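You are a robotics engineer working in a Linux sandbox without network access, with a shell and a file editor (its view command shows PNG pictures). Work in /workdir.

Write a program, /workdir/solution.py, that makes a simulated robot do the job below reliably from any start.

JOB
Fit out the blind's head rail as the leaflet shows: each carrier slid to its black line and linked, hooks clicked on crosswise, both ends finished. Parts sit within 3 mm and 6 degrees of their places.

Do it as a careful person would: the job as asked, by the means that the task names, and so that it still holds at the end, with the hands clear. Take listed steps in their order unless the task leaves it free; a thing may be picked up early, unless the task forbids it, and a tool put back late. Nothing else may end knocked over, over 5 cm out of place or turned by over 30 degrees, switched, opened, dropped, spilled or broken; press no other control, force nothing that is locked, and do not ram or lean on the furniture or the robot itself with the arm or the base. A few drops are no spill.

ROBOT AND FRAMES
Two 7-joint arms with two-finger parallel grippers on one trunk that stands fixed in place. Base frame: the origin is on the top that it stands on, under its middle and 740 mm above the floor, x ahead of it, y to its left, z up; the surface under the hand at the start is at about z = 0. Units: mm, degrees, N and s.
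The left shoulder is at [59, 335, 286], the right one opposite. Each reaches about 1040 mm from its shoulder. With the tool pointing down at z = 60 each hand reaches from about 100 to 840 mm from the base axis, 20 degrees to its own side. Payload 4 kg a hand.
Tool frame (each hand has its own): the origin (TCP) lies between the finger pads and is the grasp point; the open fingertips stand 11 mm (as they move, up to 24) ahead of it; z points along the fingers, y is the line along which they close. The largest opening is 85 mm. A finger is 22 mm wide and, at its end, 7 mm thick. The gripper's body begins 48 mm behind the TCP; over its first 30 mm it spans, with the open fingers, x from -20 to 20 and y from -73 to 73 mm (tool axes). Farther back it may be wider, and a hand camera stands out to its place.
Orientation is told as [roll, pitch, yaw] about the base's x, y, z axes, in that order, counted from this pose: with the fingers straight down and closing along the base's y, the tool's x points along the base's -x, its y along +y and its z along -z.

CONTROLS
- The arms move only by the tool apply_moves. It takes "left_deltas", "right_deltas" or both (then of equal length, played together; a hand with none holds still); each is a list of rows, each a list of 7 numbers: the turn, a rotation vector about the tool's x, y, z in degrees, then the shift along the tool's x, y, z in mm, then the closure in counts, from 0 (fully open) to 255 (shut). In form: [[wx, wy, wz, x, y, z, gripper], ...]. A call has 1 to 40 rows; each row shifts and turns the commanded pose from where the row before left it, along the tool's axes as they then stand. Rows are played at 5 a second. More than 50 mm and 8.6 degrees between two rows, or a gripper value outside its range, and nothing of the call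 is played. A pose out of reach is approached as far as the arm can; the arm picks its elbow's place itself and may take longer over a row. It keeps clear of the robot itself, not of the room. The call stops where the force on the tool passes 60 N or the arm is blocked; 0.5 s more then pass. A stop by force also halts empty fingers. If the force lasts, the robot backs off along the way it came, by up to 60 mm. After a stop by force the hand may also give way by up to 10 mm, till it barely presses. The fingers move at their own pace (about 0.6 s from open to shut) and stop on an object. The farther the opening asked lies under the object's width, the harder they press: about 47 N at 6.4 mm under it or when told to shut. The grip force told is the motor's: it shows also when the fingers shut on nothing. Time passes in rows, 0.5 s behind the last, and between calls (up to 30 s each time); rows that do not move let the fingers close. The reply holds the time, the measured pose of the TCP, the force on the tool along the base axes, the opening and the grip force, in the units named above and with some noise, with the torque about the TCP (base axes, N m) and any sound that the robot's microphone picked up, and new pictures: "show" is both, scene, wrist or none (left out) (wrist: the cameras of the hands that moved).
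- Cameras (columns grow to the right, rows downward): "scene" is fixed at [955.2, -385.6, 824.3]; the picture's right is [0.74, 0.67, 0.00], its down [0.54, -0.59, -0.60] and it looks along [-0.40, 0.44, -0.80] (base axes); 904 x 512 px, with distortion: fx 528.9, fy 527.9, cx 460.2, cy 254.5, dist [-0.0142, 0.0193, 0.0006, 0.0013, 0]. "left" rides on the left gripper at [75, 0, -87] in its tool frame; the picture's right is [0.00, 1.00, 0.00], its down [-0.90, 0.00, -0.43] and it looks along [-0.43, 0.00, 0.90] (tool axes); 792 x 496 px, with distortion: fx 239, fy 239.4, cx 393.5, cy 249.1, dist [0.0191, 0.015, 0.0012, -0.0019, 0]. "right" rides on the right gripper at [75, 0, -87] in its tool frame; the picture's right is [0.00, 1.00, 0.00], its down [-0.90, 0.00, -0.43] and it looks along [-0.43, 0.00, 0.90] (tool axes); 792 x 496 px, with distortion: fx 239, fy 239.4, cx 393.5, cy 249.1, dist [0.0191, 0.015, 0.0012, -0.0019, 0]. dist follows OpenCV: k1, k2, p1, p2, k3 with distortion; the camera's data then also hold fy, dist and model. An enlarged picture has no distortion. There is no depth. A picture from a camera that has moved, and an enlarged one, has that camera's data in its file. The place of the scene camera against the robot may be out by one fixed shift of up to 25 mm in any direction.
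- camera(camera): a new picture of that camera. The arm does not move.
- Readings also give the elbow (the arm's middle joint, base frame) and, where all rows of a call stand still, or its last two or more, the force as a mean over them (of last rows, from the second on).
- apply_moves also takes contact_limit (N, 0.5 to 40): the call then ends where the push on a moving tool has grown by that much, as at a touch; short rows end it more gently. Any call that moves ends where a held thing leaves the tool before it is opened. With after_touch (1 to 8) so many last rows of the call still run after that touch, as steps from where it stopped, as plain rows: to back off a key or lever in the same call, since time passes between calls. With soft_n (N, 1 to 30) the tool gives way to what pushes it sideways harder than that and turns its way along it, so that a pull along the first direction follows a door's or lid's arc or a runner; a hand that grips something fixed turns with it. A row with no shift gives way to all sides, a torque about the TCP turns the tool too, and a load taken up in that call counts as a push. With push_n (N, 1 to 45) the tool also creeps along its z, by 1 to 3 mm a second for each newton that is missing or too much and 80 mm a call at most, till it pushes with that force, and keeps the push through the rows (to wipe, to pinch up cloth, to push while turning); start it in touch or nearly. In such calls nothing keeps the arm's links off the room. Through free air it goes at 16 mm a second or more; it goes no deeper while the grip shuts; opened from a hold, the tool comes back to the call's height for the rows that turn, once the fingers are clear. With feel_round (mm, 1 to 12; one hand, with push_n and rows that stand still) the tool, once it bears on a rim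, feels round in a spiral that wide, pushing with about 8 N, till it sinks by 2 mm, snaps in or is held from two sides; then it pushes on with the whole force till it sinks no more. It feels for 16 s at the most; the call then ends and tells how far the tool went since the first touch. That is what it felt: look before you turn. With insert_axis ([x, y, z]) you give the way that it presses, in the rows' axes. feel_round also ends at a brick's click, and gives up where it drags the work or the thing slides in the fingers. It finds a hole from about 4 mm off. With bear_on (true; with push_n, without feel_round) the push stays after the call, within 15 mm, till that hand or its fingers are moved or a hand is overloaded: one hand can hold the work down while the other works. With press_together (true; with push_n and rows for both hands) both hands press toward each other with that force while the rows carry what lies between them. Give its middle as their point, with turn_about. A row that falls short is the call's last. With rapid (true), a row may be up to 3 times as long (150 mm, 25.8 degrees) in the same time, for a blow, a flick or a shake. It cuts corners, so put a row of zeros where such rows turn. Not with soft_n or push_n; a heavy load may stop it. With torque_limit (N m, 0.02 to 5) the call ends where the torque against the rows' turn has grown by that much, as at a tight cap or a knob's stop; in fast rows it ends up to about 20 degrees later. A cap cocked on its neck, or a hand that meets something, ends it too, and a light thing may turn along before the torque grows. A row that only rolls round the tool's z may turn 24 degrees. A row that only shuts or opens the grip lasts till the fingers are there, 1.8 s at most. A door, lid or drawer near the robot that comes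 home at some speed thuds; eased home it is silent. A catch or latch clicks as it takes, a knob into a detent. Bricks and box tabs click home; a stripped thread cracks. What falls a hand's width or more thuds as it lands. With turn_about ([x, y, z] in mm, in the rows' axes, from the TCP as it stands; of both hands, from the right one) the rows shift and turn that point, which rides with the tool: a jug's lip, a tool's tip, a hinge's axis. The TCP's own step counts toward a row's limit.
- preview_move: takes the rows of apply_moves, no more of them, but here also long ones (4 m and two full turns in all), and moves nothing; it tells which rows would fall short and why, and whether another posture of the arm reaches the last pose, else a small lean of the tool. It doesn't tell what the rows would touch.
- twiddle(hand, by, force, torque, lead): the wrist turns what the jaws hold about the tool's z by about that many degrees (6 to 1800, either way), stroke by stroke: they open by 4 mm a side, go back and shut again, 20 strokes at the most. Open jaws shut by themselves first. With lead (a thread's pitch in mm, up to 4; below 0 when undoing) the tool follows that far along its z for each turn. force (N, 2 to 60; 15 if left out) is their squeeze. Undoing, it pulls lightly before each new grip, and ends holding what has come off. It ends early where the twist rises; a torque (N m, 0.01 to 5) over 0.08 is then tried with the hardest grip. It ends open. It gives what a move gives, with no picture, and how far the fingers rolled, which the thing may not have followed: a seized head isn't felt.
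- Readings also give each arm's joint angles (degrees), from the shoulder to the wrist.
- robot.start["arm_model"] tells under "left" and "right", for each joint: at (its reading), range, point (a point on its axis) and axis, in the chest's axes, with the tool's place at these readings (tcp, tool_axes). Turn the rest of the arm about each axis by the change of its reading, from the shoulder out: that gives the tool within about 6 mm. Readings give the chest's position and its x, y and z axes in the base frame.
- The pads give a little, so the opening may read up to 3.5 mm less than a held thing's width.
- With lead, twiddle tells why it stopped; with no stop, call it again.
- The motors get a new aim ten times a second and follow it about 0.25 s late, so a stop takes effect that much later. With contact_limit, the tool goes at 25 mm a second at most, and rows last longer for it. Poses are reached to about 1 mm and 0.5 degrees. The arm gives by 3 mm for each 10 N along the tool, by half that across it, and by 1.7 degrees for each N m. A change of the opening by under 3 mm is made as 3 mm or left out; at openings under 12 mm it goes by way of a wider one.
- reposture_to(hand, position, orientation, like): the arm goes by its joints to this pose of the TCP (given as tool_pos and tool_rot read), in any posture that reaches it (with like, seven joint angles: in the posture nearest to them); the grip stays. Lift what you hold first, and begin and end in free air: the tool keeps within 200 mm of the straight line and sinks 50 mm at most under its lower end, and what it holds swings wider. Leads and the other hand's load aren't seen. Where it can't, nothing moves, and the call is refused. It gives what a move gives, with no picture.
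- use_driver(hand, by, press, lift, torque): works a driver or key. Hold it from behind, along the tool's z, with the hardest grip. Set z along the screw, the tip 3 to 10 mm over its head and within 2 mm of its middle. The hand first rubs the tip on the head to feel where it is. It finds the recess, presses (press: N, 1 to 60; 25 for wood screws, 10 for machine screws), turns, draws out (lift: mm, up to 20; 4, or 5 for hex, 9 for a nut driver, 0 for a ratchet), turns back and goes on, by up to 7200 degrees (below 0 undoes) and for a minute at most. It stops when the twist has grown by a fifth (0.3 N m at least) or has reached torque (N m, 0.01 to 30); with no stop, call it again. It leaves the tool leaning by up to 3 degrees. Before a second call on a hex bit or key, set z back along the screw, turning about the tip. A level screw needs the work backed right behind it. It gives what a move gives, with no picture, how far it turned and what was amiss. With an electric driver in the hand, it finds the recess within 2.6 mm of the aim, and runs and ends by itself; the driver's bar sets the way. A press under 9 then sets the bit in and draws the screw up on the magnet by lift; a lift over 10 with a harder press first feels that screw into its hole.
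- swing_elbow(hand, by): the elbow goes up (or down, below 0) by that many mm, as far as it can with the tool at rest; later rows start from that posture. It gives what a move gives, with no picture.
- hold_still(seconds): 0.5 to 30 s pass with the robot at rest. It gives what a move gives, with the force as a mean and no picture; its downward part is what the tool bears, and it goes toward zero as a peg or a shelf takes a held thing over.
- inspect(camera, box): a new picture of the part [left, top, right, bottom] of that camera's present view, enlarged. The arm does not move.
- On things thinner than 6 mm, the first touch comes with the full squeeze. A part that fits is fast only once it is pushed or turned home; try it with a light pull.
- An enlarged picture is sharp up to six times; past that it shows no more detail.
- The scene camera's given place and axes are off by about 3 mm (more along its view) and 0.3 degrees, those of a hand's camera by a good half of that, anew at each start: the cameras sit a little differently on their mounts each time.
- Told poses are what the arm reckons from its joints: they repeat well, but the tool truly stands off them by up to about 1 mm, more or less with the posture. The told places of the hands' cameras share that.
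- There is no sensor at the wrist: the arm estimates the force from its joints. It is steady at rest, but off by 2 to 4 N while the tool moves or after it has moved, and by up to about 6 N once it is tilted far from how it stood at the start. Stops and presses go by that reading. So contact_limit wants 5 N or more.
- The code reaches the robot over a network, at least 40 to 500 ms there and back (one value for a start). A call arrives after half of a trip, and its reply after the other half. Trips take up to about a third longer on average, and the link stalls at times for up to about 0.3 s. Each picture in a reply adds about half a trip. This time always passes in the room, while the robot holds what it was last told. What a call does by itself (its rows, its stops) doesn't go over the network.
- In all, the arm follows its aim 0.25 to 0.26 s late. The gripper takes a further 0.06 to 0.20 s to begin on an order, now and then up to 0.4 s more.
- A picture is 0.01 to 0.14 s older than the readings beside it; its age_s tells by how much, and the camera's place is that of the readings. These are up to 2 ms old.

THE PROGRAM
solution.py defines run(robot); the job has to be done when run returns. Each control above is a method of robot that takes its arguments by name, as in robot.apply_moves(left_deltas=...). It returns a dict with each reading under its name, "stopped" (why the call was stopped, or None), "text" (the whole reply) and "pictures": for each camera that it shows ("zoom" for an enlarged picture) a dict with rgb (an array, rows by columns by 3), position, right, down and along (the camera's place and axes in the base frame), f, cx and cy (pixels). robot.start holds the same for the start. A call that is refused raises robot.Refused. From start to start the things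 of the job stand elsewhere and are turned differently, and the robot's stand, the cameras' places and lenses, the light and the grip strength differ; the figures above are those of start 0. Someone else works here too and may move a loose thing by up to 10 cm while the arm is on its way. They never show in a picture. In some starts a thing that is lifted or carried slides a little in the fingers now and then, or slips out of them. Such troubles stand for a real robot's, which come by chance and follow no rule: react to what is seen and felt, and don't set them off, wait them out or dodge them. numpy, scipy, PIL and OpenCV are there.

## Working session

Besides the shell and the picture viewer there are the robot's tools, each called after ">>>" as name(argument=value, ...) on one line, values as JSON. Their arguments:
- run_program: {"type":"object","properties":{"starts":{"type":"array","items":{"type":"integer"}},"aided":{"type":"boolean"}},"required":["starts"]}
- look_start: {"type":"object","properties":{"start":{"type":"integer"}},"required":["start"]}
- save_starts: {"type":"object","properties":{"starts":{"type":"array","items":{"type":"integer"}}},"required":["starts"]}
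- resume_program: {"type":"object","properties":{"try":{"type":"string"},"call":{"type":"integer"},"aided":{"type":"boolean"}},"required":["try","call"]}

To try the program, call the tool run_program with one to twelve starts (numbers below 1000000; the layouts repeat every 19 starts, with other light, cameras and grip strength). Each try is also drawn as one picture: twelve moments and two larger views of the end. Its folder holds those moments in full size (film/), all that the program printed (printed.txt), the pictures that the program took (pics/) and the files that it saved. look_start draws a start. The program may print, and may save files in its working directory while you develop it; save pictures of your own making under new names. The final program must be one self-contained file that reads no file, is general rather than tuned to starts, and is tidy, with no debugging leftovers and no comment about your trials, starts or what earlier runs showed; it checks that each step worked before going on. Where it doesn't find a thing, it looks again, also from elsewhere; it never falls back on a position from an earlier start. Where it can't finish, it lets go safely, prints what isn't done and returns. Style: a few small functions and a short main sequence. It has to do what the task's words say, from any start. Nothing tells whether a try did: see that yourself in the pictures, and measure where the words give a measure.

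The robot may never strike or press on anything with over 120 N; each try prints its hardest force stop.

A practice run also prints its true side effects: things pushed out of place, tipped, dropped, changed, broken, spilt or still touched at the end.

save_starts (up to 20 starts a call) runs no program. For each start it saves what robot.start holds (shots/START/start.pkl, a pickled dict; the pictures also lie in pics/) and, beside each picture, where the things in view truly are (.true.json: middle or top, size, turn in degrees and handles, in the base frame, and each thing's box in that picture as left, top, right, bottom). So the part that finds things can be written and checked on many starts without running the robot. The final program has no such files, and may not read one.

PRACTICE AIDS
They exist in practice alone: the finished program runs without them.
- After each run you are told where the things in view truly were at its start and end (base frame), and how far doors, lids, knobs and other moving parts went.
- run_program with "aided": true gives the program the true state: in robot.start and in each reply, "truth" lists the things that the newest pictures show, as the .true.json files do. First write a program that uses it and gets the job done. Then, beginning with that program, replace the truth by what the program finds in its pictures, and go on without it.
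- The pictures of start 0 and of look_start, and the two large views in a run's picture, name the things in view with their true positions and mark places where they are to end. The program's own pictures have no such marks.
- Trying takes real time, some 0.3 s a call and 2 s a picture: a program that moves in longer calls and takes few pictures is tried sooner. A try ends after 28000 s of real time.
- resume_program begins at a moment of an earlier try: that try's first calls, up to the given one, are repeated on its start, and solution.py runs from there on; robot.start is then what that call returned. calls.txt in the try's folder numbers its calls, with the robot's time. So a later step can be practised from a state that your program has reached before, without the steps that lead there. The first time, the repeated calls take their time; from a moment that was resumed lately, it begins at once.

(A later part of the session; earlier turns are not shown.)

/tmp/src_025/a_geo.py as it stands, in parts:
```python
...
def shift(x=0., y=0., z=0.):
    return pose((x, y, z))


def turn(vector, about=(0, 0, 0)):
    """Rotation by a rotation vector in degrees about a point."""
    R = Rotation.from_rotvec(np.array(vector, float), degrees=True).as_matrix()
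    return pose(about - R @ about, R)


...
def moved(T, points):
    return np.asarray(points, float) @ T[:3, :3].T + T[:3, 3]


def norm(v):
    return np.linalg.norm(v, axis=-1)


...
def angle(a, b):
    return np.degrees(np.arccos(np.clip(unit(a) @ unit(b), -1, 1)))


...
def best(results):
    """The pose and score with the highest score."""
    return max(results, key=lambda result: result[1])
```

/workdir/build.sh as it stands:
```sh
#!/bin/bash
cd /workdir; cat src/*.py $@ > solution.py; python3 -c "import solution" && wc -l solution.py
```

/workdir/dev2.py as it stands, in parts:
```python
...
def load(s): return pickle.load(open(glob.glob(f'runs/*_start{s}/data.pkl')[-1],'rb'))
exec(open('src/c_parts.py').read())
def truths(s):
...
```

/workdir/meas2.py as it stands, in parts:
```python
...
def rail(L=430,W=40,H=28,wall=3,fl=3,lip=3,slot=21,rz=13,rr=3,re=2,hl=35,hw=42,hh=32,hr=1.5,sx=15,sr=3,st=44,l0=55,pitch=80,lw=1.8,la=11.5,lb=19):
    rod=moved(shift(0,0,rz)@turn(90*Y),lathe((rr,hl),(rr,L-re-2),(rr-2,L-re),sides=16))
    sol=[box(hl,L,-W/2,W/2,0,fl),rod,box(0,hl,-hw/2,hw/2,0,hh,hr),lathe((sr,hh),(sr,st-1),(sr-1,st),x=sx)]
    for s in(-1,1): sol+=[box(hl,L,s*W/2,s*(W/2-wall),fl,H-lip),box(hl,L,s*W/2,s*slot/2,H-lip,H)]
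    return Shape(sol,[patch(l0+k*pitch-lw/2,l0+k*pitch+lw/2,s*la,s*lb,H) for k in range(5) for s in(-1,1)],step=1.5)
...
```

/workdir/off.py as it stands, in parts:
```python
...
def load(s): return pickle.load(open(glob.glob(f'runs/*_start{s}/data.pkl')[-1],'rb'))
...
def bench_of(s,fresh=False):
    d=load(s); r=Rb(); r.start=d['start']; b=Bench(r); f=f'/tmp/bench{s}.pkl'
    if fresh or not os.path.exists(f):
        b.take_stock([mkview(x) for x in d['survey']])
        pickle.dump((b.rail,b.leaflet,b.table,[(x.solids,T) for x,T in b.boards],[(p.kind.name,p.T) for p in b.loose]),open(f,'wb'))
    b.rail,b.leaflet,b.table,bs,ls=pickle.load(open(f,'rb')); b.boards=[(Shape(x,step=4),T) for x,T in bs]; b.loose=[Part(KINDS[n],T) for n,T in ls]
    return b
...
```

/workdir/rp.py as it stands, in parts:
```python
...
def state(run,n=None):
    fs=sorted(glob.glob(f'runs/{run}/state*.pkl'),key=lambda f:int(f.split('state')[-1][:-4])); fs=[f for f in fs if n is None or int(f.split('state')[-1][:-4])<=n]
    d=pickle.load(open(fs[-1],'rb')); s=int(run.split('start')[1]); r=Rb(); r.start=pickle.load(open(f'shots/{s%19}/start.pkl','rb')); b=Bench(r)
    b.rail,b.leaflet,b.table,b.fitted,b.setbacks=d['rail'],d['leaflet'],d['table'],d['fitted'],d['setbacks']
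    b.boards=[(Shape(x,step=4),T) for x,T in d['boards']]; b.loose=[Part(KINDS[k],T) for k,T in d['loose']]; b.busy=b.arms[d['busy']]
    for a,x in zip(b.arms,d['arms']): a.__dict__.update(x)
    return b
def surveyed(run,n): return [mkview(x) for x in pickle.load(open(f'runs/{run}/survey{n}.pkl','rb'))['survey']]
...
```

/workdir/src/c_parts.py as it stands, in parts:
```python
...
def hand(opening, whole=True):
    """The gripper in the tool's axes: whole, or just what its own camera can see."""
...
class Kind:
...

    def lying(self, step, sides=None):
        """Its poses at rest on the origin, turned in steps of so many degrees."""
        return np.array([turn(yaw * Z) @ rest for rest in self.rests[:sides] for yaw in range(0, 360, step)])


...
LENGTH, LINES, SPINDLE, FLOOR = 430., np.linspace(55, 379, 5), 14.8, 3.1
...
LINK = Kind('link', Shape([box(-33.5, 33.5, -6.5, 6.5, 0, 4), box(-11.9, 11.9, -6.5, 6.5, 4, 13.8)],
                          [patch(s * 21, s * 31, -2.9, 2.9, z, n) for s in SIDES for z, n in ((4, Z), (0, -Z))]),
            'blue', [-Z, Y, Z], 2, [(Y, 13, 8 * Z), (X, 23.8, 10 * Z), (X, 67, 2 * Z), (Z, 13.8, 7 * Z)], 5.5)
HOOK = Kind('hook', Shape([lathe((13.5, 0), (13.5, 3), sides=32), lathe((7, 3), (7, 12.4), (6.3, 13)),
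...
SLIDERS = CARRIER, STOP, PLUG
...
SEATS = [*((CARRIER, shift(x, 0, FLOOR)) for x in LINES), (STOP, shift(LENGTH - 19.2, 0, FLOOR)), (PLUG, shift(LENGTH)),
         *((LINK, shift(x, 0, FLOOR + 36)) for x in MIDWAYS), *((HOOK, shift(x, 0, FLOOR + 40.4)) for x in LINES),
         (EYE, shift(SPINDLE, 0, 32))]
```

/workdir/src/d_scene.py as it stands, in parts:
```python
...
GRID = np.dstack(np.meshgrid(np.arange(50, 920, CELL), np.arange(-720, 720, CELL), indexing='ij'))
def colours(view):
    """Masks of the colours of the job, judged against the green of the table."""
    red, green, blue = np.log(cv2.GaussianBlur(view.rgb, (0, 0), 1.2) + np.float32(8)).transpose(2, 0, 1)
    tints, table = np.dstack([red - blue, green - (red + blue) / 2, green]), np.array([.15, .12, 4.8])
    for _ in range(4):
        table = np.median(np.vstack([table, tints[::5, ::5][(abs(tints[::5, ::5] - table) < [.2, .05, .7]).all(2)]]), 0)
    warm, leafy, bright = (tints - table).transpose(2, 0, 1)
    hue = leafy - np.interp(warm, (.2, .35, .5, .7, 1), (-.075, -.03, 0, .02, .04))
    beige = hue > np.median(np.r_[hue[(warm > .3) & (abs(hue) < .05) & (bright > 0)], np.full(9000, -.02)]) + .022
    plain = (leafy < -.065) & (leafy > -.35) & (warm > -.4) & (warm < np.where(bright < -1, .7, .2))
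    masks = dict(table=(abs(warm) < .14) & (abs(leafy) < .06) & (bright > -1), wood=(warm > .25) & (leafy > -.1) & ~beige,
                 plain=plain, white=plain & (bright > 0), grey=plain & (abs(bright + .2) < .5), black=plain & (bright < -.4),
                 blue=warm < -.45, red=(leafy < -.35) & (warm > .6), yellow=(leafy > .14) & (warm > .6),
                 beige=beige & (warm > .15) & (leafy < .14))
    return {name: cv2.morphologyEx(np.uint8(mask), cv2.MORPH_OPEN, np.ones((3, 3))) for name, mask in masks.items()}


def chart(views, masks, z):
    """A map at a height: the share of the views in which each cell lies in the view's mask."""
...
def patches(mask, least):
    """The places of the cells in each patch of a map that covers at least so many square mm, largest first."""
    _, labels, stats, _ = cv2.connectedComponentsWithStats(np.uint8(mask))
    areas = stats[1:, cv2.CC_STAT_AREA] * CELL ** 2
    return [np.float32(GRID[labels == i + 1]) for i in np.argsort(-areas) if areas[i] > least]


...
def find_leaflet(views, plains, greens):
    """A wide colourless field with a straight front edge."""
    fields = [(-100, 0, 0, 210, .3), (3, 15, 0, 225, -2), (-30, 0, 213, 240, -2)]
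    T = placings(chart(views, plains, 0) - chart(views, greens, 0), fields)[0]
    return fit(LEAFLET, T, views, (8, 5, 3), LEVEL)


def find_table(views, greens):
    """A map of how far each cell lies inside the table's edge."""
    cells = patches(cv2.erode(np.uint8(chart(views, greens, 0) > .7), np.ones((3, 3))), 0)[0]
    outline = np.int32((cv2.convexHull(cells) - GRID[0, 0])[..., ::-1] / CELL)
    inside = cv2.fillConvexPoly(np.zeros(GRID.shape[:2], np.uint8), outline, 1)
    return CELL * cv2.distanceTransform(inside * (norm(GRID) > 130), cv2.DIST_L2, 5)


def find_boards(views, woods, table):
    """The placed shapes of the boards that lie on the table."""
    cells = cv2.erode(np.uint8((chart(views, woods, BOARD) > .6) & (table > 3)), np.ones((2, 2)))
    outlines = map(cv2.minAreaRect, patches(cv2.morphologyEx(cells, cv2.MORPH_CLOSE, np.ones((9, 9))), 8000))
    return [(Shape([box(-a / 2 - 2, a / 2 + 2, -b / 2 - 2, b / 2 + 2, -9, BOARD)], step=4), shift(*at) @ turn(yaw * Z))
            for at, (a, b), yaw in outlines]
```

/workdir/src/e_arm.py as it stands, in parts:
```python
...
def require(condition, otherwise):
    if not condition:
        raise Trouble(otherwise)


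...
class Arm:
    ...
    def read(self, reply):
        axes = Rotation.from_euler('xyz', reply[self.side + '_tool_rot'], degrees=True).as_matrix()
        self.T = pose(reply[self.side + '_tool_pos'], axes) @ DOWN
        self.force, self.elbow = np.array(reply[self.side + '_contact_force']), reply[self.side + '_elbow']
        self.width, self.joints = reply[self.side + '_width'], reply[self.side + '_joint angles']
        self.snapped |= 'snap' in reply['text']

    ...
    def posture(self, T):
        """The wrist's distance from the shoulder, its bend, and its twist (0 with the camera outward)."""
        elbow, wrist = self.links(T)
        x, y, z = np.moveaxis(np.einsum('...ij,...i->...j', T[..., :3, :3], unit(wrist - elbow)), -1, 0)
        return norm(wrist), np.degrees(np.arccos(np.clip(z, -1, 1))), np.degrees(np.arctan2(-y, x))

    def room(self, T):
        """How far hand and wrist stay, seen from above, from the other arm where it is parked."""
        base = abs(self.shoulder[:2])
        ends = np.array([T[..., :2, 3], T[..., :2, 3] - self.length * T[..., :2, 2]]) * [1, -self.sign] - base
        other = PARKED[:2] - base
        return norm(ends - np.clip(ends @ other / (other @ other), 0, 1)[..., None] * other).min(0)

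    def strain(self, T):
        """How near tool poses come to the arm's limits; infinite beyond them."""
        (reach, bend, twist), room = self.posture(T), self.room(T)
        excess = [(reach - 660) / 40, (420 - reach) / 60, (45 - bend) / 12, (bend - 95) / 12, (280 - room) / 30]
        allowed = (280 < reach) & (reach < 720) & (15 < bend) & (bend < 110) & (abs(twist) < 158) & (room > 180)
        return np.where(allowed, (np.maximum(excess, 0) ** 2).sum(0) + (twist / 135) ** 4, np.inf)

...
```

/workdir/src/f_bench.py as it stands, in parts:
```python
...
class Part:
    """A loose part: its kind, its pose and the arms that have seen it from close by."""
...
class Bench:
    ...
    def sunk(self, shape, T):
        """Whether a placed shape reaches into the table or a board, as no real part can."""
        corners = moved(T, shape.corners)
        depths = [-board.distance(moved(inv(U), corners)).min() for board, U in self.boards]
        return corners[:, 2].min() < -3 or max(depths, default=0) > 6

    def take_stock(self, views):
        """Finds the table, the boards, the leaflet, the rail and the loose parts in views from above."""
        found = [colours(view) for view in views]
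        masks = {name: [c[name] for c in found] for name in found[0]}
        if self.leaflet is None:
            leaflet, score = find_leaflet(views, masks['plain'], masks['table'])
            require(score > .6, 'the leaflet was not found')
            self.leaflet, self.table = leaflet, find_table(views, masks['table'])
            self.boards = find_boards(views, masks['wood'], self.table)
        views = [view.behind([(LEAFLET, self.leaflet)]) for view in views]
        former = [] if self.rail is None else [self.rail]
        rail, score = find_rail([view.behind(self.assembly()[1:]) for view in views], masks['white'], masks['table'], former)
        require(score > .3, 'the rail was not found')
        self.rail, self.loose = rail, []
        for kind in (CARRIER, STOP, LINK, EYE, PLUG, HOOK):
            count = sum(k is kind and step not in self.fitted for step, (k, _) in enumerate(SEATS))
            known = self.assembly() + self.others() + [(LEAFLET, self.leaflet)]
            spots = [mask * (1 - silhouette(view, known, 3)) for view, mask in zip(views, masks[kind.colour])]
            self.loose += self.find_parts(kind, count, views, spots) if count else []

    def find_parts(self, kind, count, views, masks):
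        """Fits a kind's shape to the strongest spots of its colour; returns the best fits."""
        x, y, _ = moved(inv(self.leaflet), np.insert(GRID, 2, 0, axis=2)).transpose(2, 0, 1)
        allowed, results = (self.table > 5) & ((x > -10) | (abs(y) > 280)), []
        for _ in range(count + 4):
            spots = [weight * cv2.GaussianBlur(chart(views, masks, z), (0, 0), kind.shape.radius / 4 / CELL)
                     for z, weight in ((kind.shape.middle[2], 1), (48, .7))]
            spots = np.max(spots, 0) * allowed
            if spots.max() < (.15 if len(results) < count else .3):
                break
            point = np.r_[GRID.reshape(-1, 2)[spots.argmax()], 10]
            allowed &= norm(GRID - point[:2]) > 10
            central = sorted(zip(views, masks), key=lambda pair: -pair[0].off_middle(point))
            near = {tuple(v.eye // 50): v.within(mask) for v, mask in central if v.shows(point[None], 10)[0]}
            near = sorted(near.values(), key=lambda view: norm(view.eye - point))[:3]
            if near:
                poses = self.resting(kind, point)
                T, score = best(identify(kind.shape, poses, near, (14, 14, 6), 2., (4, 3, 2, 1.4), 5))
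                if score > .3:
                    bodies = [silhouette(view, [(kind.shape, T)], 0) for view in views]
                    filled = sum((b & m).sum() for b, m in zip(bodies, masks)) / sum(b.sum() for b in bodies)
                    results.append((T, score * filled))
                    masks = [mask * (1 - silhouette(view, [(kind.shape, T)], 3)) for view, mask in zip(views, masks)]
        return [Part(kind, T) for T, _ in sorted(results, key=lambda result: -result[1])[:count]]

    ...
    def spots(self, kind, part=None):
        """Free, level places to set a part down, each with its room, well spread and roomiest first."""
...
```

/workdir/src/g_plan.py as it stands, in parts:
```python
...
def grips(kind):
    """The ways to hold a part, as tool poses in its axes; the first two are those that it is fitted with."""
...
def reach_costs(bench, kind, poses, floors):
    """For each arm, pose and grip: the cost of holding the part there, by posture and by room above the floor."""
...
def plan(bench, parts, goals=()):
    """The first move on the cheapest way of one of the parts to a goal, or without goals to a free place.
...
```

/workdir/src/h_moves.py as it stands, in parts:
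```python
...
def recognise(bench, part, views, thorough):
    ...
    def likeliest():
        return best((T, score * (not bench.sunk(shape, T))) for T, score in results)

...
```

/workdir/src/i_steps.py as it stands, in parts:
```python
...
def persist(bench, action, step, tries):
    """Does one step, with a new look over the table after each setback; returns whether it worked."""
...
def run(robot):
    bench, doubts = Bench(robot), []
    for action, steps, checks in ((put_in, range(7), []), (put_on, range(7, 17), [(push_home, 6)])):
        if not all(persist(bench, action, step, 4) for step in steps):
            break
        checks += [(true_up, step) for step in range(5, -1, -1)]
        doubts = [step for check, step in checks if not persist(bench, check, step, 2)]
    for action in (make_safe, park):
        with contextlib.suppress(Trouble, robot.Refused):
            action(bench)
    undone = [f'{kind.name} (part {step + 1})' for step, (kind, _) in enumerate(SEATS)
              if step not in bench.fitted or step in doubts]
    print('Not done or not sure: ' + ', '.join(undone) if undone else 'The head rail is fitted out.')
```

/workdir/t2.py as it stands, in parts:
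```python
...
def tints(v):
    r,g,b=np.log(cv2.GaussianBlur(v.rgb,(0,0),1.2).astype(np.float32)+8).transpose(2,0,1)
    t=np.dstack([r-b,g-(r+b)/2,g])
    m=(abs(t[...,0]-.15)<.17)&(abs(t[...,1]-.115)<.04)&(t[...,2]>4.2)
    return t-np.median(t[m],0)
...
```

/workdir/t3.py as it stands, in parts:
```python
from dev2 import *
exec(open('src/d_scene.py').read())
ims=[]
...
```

```bash
cd /workdir; python3 - <<'E'
def sub(p, *pairs):
    s=open(p).read()
    for a,b in pairs:
        assert s.count(a)==1,(p,a,s.count(a))
        s=s.replace(a,b)
    open(p,'w').write(s)
open('sub.py','w').write('''def sub(p, *pairs):
    s=open(p).read()
    for a,b in pairs:
        assert s.count(a)==1,(p,a,s.count(a))
        s=s.replace(a,b)
    open(p,'w').write(s)
''')
sub('src/d_scene.py',
("""    tints, table = np.dstack([red - blue, green - (red + blue) / 2, green]), np.array([.15, .12, 4.8])
    for _ in range(4):
        table = np.median(np.vstack([table, tints[::5, ::5][(abs(tints[::5, ::5] - table) < [.2, .05, .7]).all(2)]]), 0)
""","""    tints = np.dstack([red - blue, green - (red + blue) / 2, green])
    some = tints[::5, ::5].reshape(-1, 3)
    table = np.array([np.percentile(np.r_[some[abs(some[:, 1] - .14) < .05, 0], .1], 20), .13, 4.8])
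    for _ in range(4):
        table = np.median(np.vstack([table, some[(abs(some - table) < [.15, .05, .7]).all(1)]]), 0)
"""),
("cells = patches(cv2.erode(np.uint8(chart(views, greens, 0) > .7), np.ones((3, 3))), 0)[0]",
 "cells = np.vstack(patches(cv2.erode(np.uint8(chart(views, greens, 0) > .7), np.ones((5, 5))), 6000))"),
("CELL * cv2.distanceTransform(inside * (norm(GRID) > 130), cv2.DIST_L2, 5)","CELL * cv2.distanceTransform(cv2.dilate(inside, np.ones((3, 3))), cv2.DIST_L2, 5)"))
sub('src/f_bench.py',("require(score > .6, 'the leaflet","require(score > .45, 'the leaflet"))
E
cat > tb.py <<'E'
import pickle,numpy as np
np.set_printoptions(precision=2,suppress=True)
E=[]
for r,some,tr in pickle.load(open('/tmp/tints.pkl','rb')):
    table = np.array([np.percentile(np.r_[some[abs(some[:, 1] - .14) < .05, 0], .1], 20), .13, 4.8])
    for _ in range(4):
        table = np.median(np.vstack([table, some[(abs(some - table) < [.15, .05, .7]).all(1)]]), 0)
    E.append(table-tr)
print(np.abs(E).max(0))
E
python3 tb.py; cat t6.py; cat > tb.py <<'E'
from rp import *
for r in sorted(glob.glob('runs/02[2-7]_*')):
    fs=sorted(glob.glob(r+'/survey*.pkl'),key=lambda f:int(f.split('survey')[-1][:-4]))
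    for f in fs[:1]+(fs[3:4] if '136' in r else []):
        vs=surveyed(r[5:],int(f.split('survey')[-1][:-4])); g=[colours(v)['table'] for v in vs]; t=find_table(vs,g); b=bench_of(57+int(r.split('start')[1])%19)
        print(r[5:], 'extra',int(((t>0)&(cv2.dilate(np.uint8(b.table>0),np.ones((7,7)))==0)&(norm(GRID)>140)).sum()),'lack',int(((t==0)&(b.table>10)).sum()),end='; ')
E
python3 tb.py
```

```text
[0.01 0.01 0.24]
from off import *
ims=[]
for s in map(int,sys.argv[2:]):
    t0=time.time(); b=bench_of(s,True)
    bad=[]
    for t in truths(s)[1:]:
        e=min(norm(p.middle-t['centre']) for p in b.loose if p.kind.name.split()[-1] in t['name'])
        if e>7: bad.append((t['name'][-5:],round(e)))
    print(s,round(time.time()-t0),len(b.loose),moved(b.rail,[215,0,22])-truths(s)[0]['centre'],[(x.corners.max(0)[:2]*2).round() for x,T in b.boards],bad)
    ims.append(cv2.resize(draw(b,b.spots(CARRIER)),None,fx=.6,fy=.6,interpolation=cv2.INTER_AREA))
grid(ims,4,sys.argv[1])
022_start81 extra 736 lack 0; 022_start95 extra 1181 lack 0; 022_start96 extra 1000 lack 0; 022_start97 extra 2980 lack 0; 025_start114 extra 1207 lack 0; 025_start115 extra 2949 lack 0; 025_start116 extra 1515 lack 0; 025_start119 extra 1392 lack 0; 025_start125 extra 245 lack 0; 025_start126 extra 902 lack 0; 027_start134 extra 2256 lack 0; 027_start136 extra 1581 lack 0; 027_start136 extra 6613 lack 0; 027_start138 extra 781 lack 0; 027_start140 extra 581 lack 370; 027_start149 extra 947 lack 23; 027_start150 extra 2689 lack 129; 
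```

```bash
cd /workdir; cat > tb.py <<'E'
from rp import *
ims=[]
for run,k in (('027_start138',0),('027_start136',3),('027_start140',0),('025_start115',0),('022_start97',0),('027_start150',0)):
    n=sorted(int(p.split('survey')[-1][:-4]) for p in glob.glob(f'runs/{run}/survey*.pkl'))[k]
    vs=surveyed(run,n); g=[colours(v)['table'] for v in vs]; c=chart(vs,g,0); t=find_table(vs,g)
    ims.append(np.uint8(np.dstack([(t>0)*160,c*255,c*0])))
cv2.imwrite('/tmp/a.png',cv2.resize(np.vstack([np.hstack(ims[:3]),np.hstack(ims[3:])]),None,fx=.6,fy=.6))
b=state('027_start140',420); p=[p for p in b.loose if p.kind is LINK][0]; print(p.middle,p.T[:3,:3],moved(p.T,LINK.shape.corners)[:,2].min())
G=grips(LINK); tools=np.array([p.T@g.T for g in G]); low=np.array([moved(T,hand(round(g.width)).corners)[:,2].min() for T,g in zip(tools,G)])
print((low>1.3).sum())
for arm in b.arms:
    ok=low>1.3; r,be,tw=arm.posture(tools[ok]); print(arm.side,r.min(),r.max(),be.min(),be.max(),np.isfinite(arm.strain(tools[ok])).sum())
print(reach_costs(b,LINK,np.array([p.T]),np.zeros(1)).min(2), len(b.spots(LINK,p)))
m=plan(b,[p],[b.rail@SEATS[10][1]@t for t in LINK.twins]); print(m and m.cost)
print([ (a.side,a.posture(b.rail@SEATS[k][1]@g.T),a.room(b.rail@SEATS[k][1]@g.T)) for k in (10,) for a in b.arms for g in G[:2]])
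E
python3 tb.py
```

```text
[ 348.22 -342.9     5.57] [[-0.88 -0.    0.48]
 [-0.48  0.02 -0.88]
 [-0.01 -1.   -0.02]] -1.1022036451951251
49
left 471.34124507760043 1017.9168098745714 14.779525982226458 144.07624522973708 3
right 157.1883780491865 565.0210309528077 10.691556722291967 90.52918618869992 9
[[2.9 ]
 [0.17]] 50
None
[('left', (np.float64(443.0984061972357), np.float64(36.83135641248594), np.float64(-112.94308376308071)), np.float64(323.0314849697497)), ('left', (np.float64(443.0984061972357), np.float64(36.83135641248594), np.float64(67.05691623691928)), np.float64(323.0314849697497)), ('right', (np.float64(336.9298682261832), np.float64(25.122912282859414), np.float64(10.67529964934552)), np.float64(434.968973980524)), ('right', (np.float64(336.9298682261832), np.float64(25.122912282859414), np.float64(-169.3247003506545)), np.float64(434.968973980524))]
```

View /tmp/a.png

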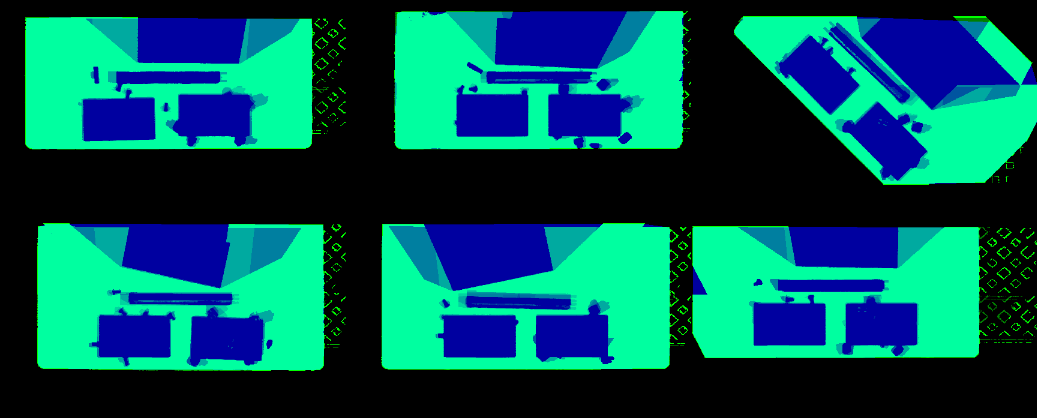

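```bash
cd /workdir; cat > tc.py <<'E'
from rp import *
b=bench_of(59); b.loose=[]
for step in map(int,sys.argv[1:]):
    kind,seat=SEATS[step]
    if kind in SLIDERS: seat=shift(LENGTH+16-kind.shape.corners[:,0].min())
    goals=[b.rail@seat@t for t in kind.twins]
    for i,rest in enumerate(kind.rests):
        out=[]
        for tw in kind.twins:
            p=Part(kind,shift(520,-430,0)@turn(20*Z)@rest@tw); b.loose=[p]; chain=''
            for k in range(6):
                m=plan(b,[p],goals)
                if m is None: chain+='NONE'; break
                tool=p.T@m.grip.T
                chain+=f'{m.cost:.0f}/w{m.grip.width:.0f}/t{angle(tool[:3,2],-Z):.0f}-{angle((m.goal@m.grip.T)[:3,2],-Z):.0f} '
                if m.final: break
                p.T=m.goal
            out.append(chain)
        print(kind.name,i,' | '.join(out),flush=True)
E
(python3 tc.py 7 0 16 > /tmp/p1.txt & python3 tc.py 5 6 11 > /tmp/p2.txt; wait); cat /tmp/p1.txt /tmp/p2.txt
```

```text
link 0 1/w13/t0-0  | 1/w13/t0-0 
link 1 NONE | NONE
link 2 NONE | NONE
carrier 0 2/w19/t0-0  | 2/w19/t0-0 
carrier 1 5/w19/t30-60 2/w19/t0-0  | 5/w19/t30-60 2/w19/t0-0 
carrier 2 5/w36/t45-45 2/w19/t0-0  | 5/w36/t45-45 2/w19/t0-0 
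carrier 3 6/w36/t37-75 2/w19/t0-0  | 6/w36/t37-75 2/w19/t0-0 
wand eye 0 1/w4/t0-0  | 1/w4/t0-0 
wand eye 1 5/w16/t30-60 1/w4/t0-0  | 5/w16/t30-60 1/w4/t0-0 
wand eye 2 6/w16/t30-60 1/w4/t0-0  | 6/w16/t30-60 1/w4/t0-0 
wand eye 3 6/w16/t30-60 1/w4/t0-0  | 6/w16/t30-60 1/w4/t0-0 
wand eye 4 6/w16/t30-60 0/w4/t0-0  | 6/w16/t30-60 0/w4/t0-0 
wand eye 5 8/w16/t15-15 5/w16/t30-60 1/w4/t0-0  | 8/w16/t30-60 1/w4/t0-0 
wand eye 6 8/w16/t15-15 5/w16/t30-60 1/w4/t0-0  | 9/w4/t30-0 5/w16/t60-30 1/w4/t0-0 
end stop 0 1/w19/t0-0  | 1/w19/t0-0 
end stop 1 6/w19/t15-75 1/w19/t0-0  | 6/w19/t15-75 1/w19/t0-0 
end stop 2 5/w14/t45-45 1/w19/t0-0  | 5/w14/t45-45 1/w19/t0-0 
end stop 3 6/w14/t37-75 1/w19/t0-0  | 6/w14/t37-75 1/w19/t0-0 
end stop 4 12/w33/t45-45 5/w19/t60-30 1/w19/t0-0  | 9/w33/t30-60 5/w19/t45-45 1/w19/t0-0 
end plug 0 4/w41/t0-0 
end plug 1 9/w41/t15-15 6/w41/t60-30 3/w41/t0-0 
end plug 2 5/w24/t45-45 3/w41/t0-0 
end plug 3 5/w24/t45-45 3/w41/t0-0 
end plug 4 8/w41/t30-60 5/w41/t45-45 3/w41/t0-0 
end plug 5 7/w41/t15-15 5/w41/t45-45 3/w41/t0-0 
end plug 6 4/w41/t12-30 3/w41/t0-0 
end plug 7 8/w41/t6-45 5/w41/t45-45 3/w41/t0-0 
hook 0 1/w6/t0-0  | 1/w6/t0-0 
hook 1 8/w27/t4-4 5/w12/t64-45 0/w6/t0-0  | NONE
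hook 2 7/w6/t16-16 4/w6/t59-45 0/w6/t0-0  | 9/w6/t59-45 0/w6/t0-0 
```

```bash
cd /workdir; python3 - <<'E'
from sub import sub
sub('src/c_parts.py',
("""            'blue', [-Z, Y, Z], 2, [(Y, 13, 8 * Z), (X, 23.8, 10 * Z), (X, 67, 2 * Z), (Z, 13.8, 7 * Z)], 5.5)""",
"""            'blue', [-Z, Y, Z], 2, [(Y, 13, 8 * Z), (X, 23.8, 10 * Z), (X, 67, 2 * Z), (Z, 13.8, 7 * Z),
                                    (X, 23.8, (0, -3.5, 13)), (X, 67, (0, -3.5, 3.8))], 5.5)"""),
("""    def lying(self, step, sides=None):""",'''    def settled(self, T):
        """A pose as that twin which lies most like one of the rests, and not under the table."""
        T = max((T @ twin for twin in self.twins), key=lambda U: max(rest[2, :3] @ U[2, :3] for rest in self.rests))
        return shift(z=max(-moved(T, self.shape.corners)[:, 2].min(), 0)) @ T

    def lying(self, step, sides=None):'''))
sub('src/f_bench.py',
("""        if self.leaflet is None:
            leaflet, score = find_leaflet(views, masks['plain'], masks['table'])
            require(score > .45, 'the leaflet was not found')
            self.leaflet, self.table = leaflet, find_table(views, masks['table'])
            self.boards = find_boards(views, masks['wood'], self.table)
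""","""        leaflet, score = find_leaflet(views, masks['plain'], masks['table'])
        require(score > .45, 'the leaflet was not found')
        self.leaflet, self.table = leaflet, find_table(views, masks['table'])
        self.boards = find_boards(views, masks['wood'], self.table)
"""),
("return [Part(kind, T) for T, _ in sorted","return [Part(kind, kind.settled(T)) for T, _ in sorted"))
sub('src/h_moves.py',
("return best((T, score * (not bench.sunk(shape, T))) for T, score in results)","return best((part.kind.settled(T), score * (not bench.sunk(shape, T))) for T, score in results)"))
sub('src/i_steps.py',("persist(bench, action, step, 4)","persist(bench, action, step, 6)"))
E
sed -i 's/p=Part(kind,shift(520,-430,0)@turn(20\*Z)@rest@tw)/p=Part(kind,kind.settled(shift(520,-430,0)@turn(20*Z)@rest@tw))/' tc.py
cat > td.py <<'E'
from rp import *
import off
_f=off.find_leaflet
def f(*a): r=_f(*a); f.r=r; return r
for r in sys.argv[1:]:
    out=[]
    for n in sorted(int(p.split('survey')[-1][:-4]) for p in glob.glob(f'runs/{r}/survey*.pkl')):
        vs=surveyed(r,n); c=[colours(v) for v in vs]; m={k:[x[k] for x in c] for k in c[0]}
        T,s=find_leaflet(vs,m['plain'],m['table']); t=find_table(vs,m['table']); bs=find_boards(vs,m['wood'],t)
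        out.append(f"{s:.2f}@{T[0,3]:.0f},{T[1,3]:.0f}:"+'/'.join('%dx%d'%tuple(sorted(x.corners.max(0)[:2]*2)) for x,_ in bs))
    print(r,' '.join(out),flush=True)
E
(python3 tc.py 7 11 > /tmp/p1.txt; python3 td.py 025_start114 025_start125 027_start138 >> /tmp/p1.txt) & python3 td.py 025_start115 025_start119 025_start126 027_start136 027_start140 > /tmp/p2.txt; wait; cat /tmp/p1.txt /tmp/p2.txt
```

```text
link 0 1/w13/t0-0  | 1/w13/t0-0 
link 1 5/w24/t30-60 0/w13/t0-0  | 5/w24/t30-60 0/w13/t0-0 
link 2 10/w67/t30-60 5/w24/t45-45 0/w13/t0-0  | 10/w67/t30-60 5/w24/t45-45 0/w13/t0-0 
hook 0 1/w6/t0-0  | 1/w6/t0-0 
hook 1 8/w27/t4-4 5/w12/t64-45 0/w6/t0-0  | 8/w27/t4-4 5/w12/t64-45 0/w6/t0-0 
hook 2 7/w6/t16-16 4/w6/t59-45 0/w6/t0-0  | 7/w6/t16-16 4/w6/t59-45 0/w6/t0-0 
025_start114 0.86@367,-33:171x291/171x289 0.84@368,-32:174x291/171x288 0.88@364,-30:171x291/168x288 0.86@363,-30:171x291/168x288 0.86@363,-27:171x291/171x289 0.80@363,-26:174x289/171x289 0.87@363,-27:171x289/169x289 0.82@363,-27:171x288/169x289
025_start125 0.79@342,-45:173x303/171x288 0.81@341,-46:173x288/171x289 0.77@342,-45:174x291/171x289 0.79@342,-45:174x291/169x289 0.79@342,-46:174x291/169x289 0.85@341,-46:174x289/169x289 0.79@342,-45:173x291/171x289
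027_start138 0.92@314,63:174x289/173x294 0.90@312,64:173x290/171x289 0.82@312,63:169x289/174x288 0.83@312,62:174x289/173x288
025_start115 0.90@336,-9:174x289/174x290 0.87@336,-9:171x291/173x289 0.93@336,-9:171x291/173x288 0.93@336,-9:174x289/172x289 0.89@335,-8:174x289/172x290 0.88@336,-8:171x289/173x287 0.94@335,-8:173x288/172x289 0.87@336,-8:174x291/173x291
025_start119 0.86@312,62:173x289/174x291 0.87@311,62:173x288/173x290 0.85@311,62:172x289/173x289 0.85@311,61:171x289/173x289 0.88@311,62:174x289/171x289 0.89@311,62:171x288/174x290
025_start126 0.87@311,7:171x291/171x288 0.90@311,7:171x291/173x289 0.83@311,9:171x291/171x286 0.81@311,9:171x291/171x283 0.86@312,6:171x291/171x286
027_start136 0.57@329,119:173x293/174x291 0.59@329,117:173x294/171x288 0.56@329,119:173x294/173x294 0.68@327,119:174x294/171x294
027_start140 0.81@357,135:174x289/175x290 0.79@358,137:173x290/175x288 0.85@357,136:173x289/173x288 0.82@357,136:172x290/171x288
```

```bash
cd /workdir; ./build.sh dbg.py; rm -f log.txt
```

```text
1461 solution.py
```

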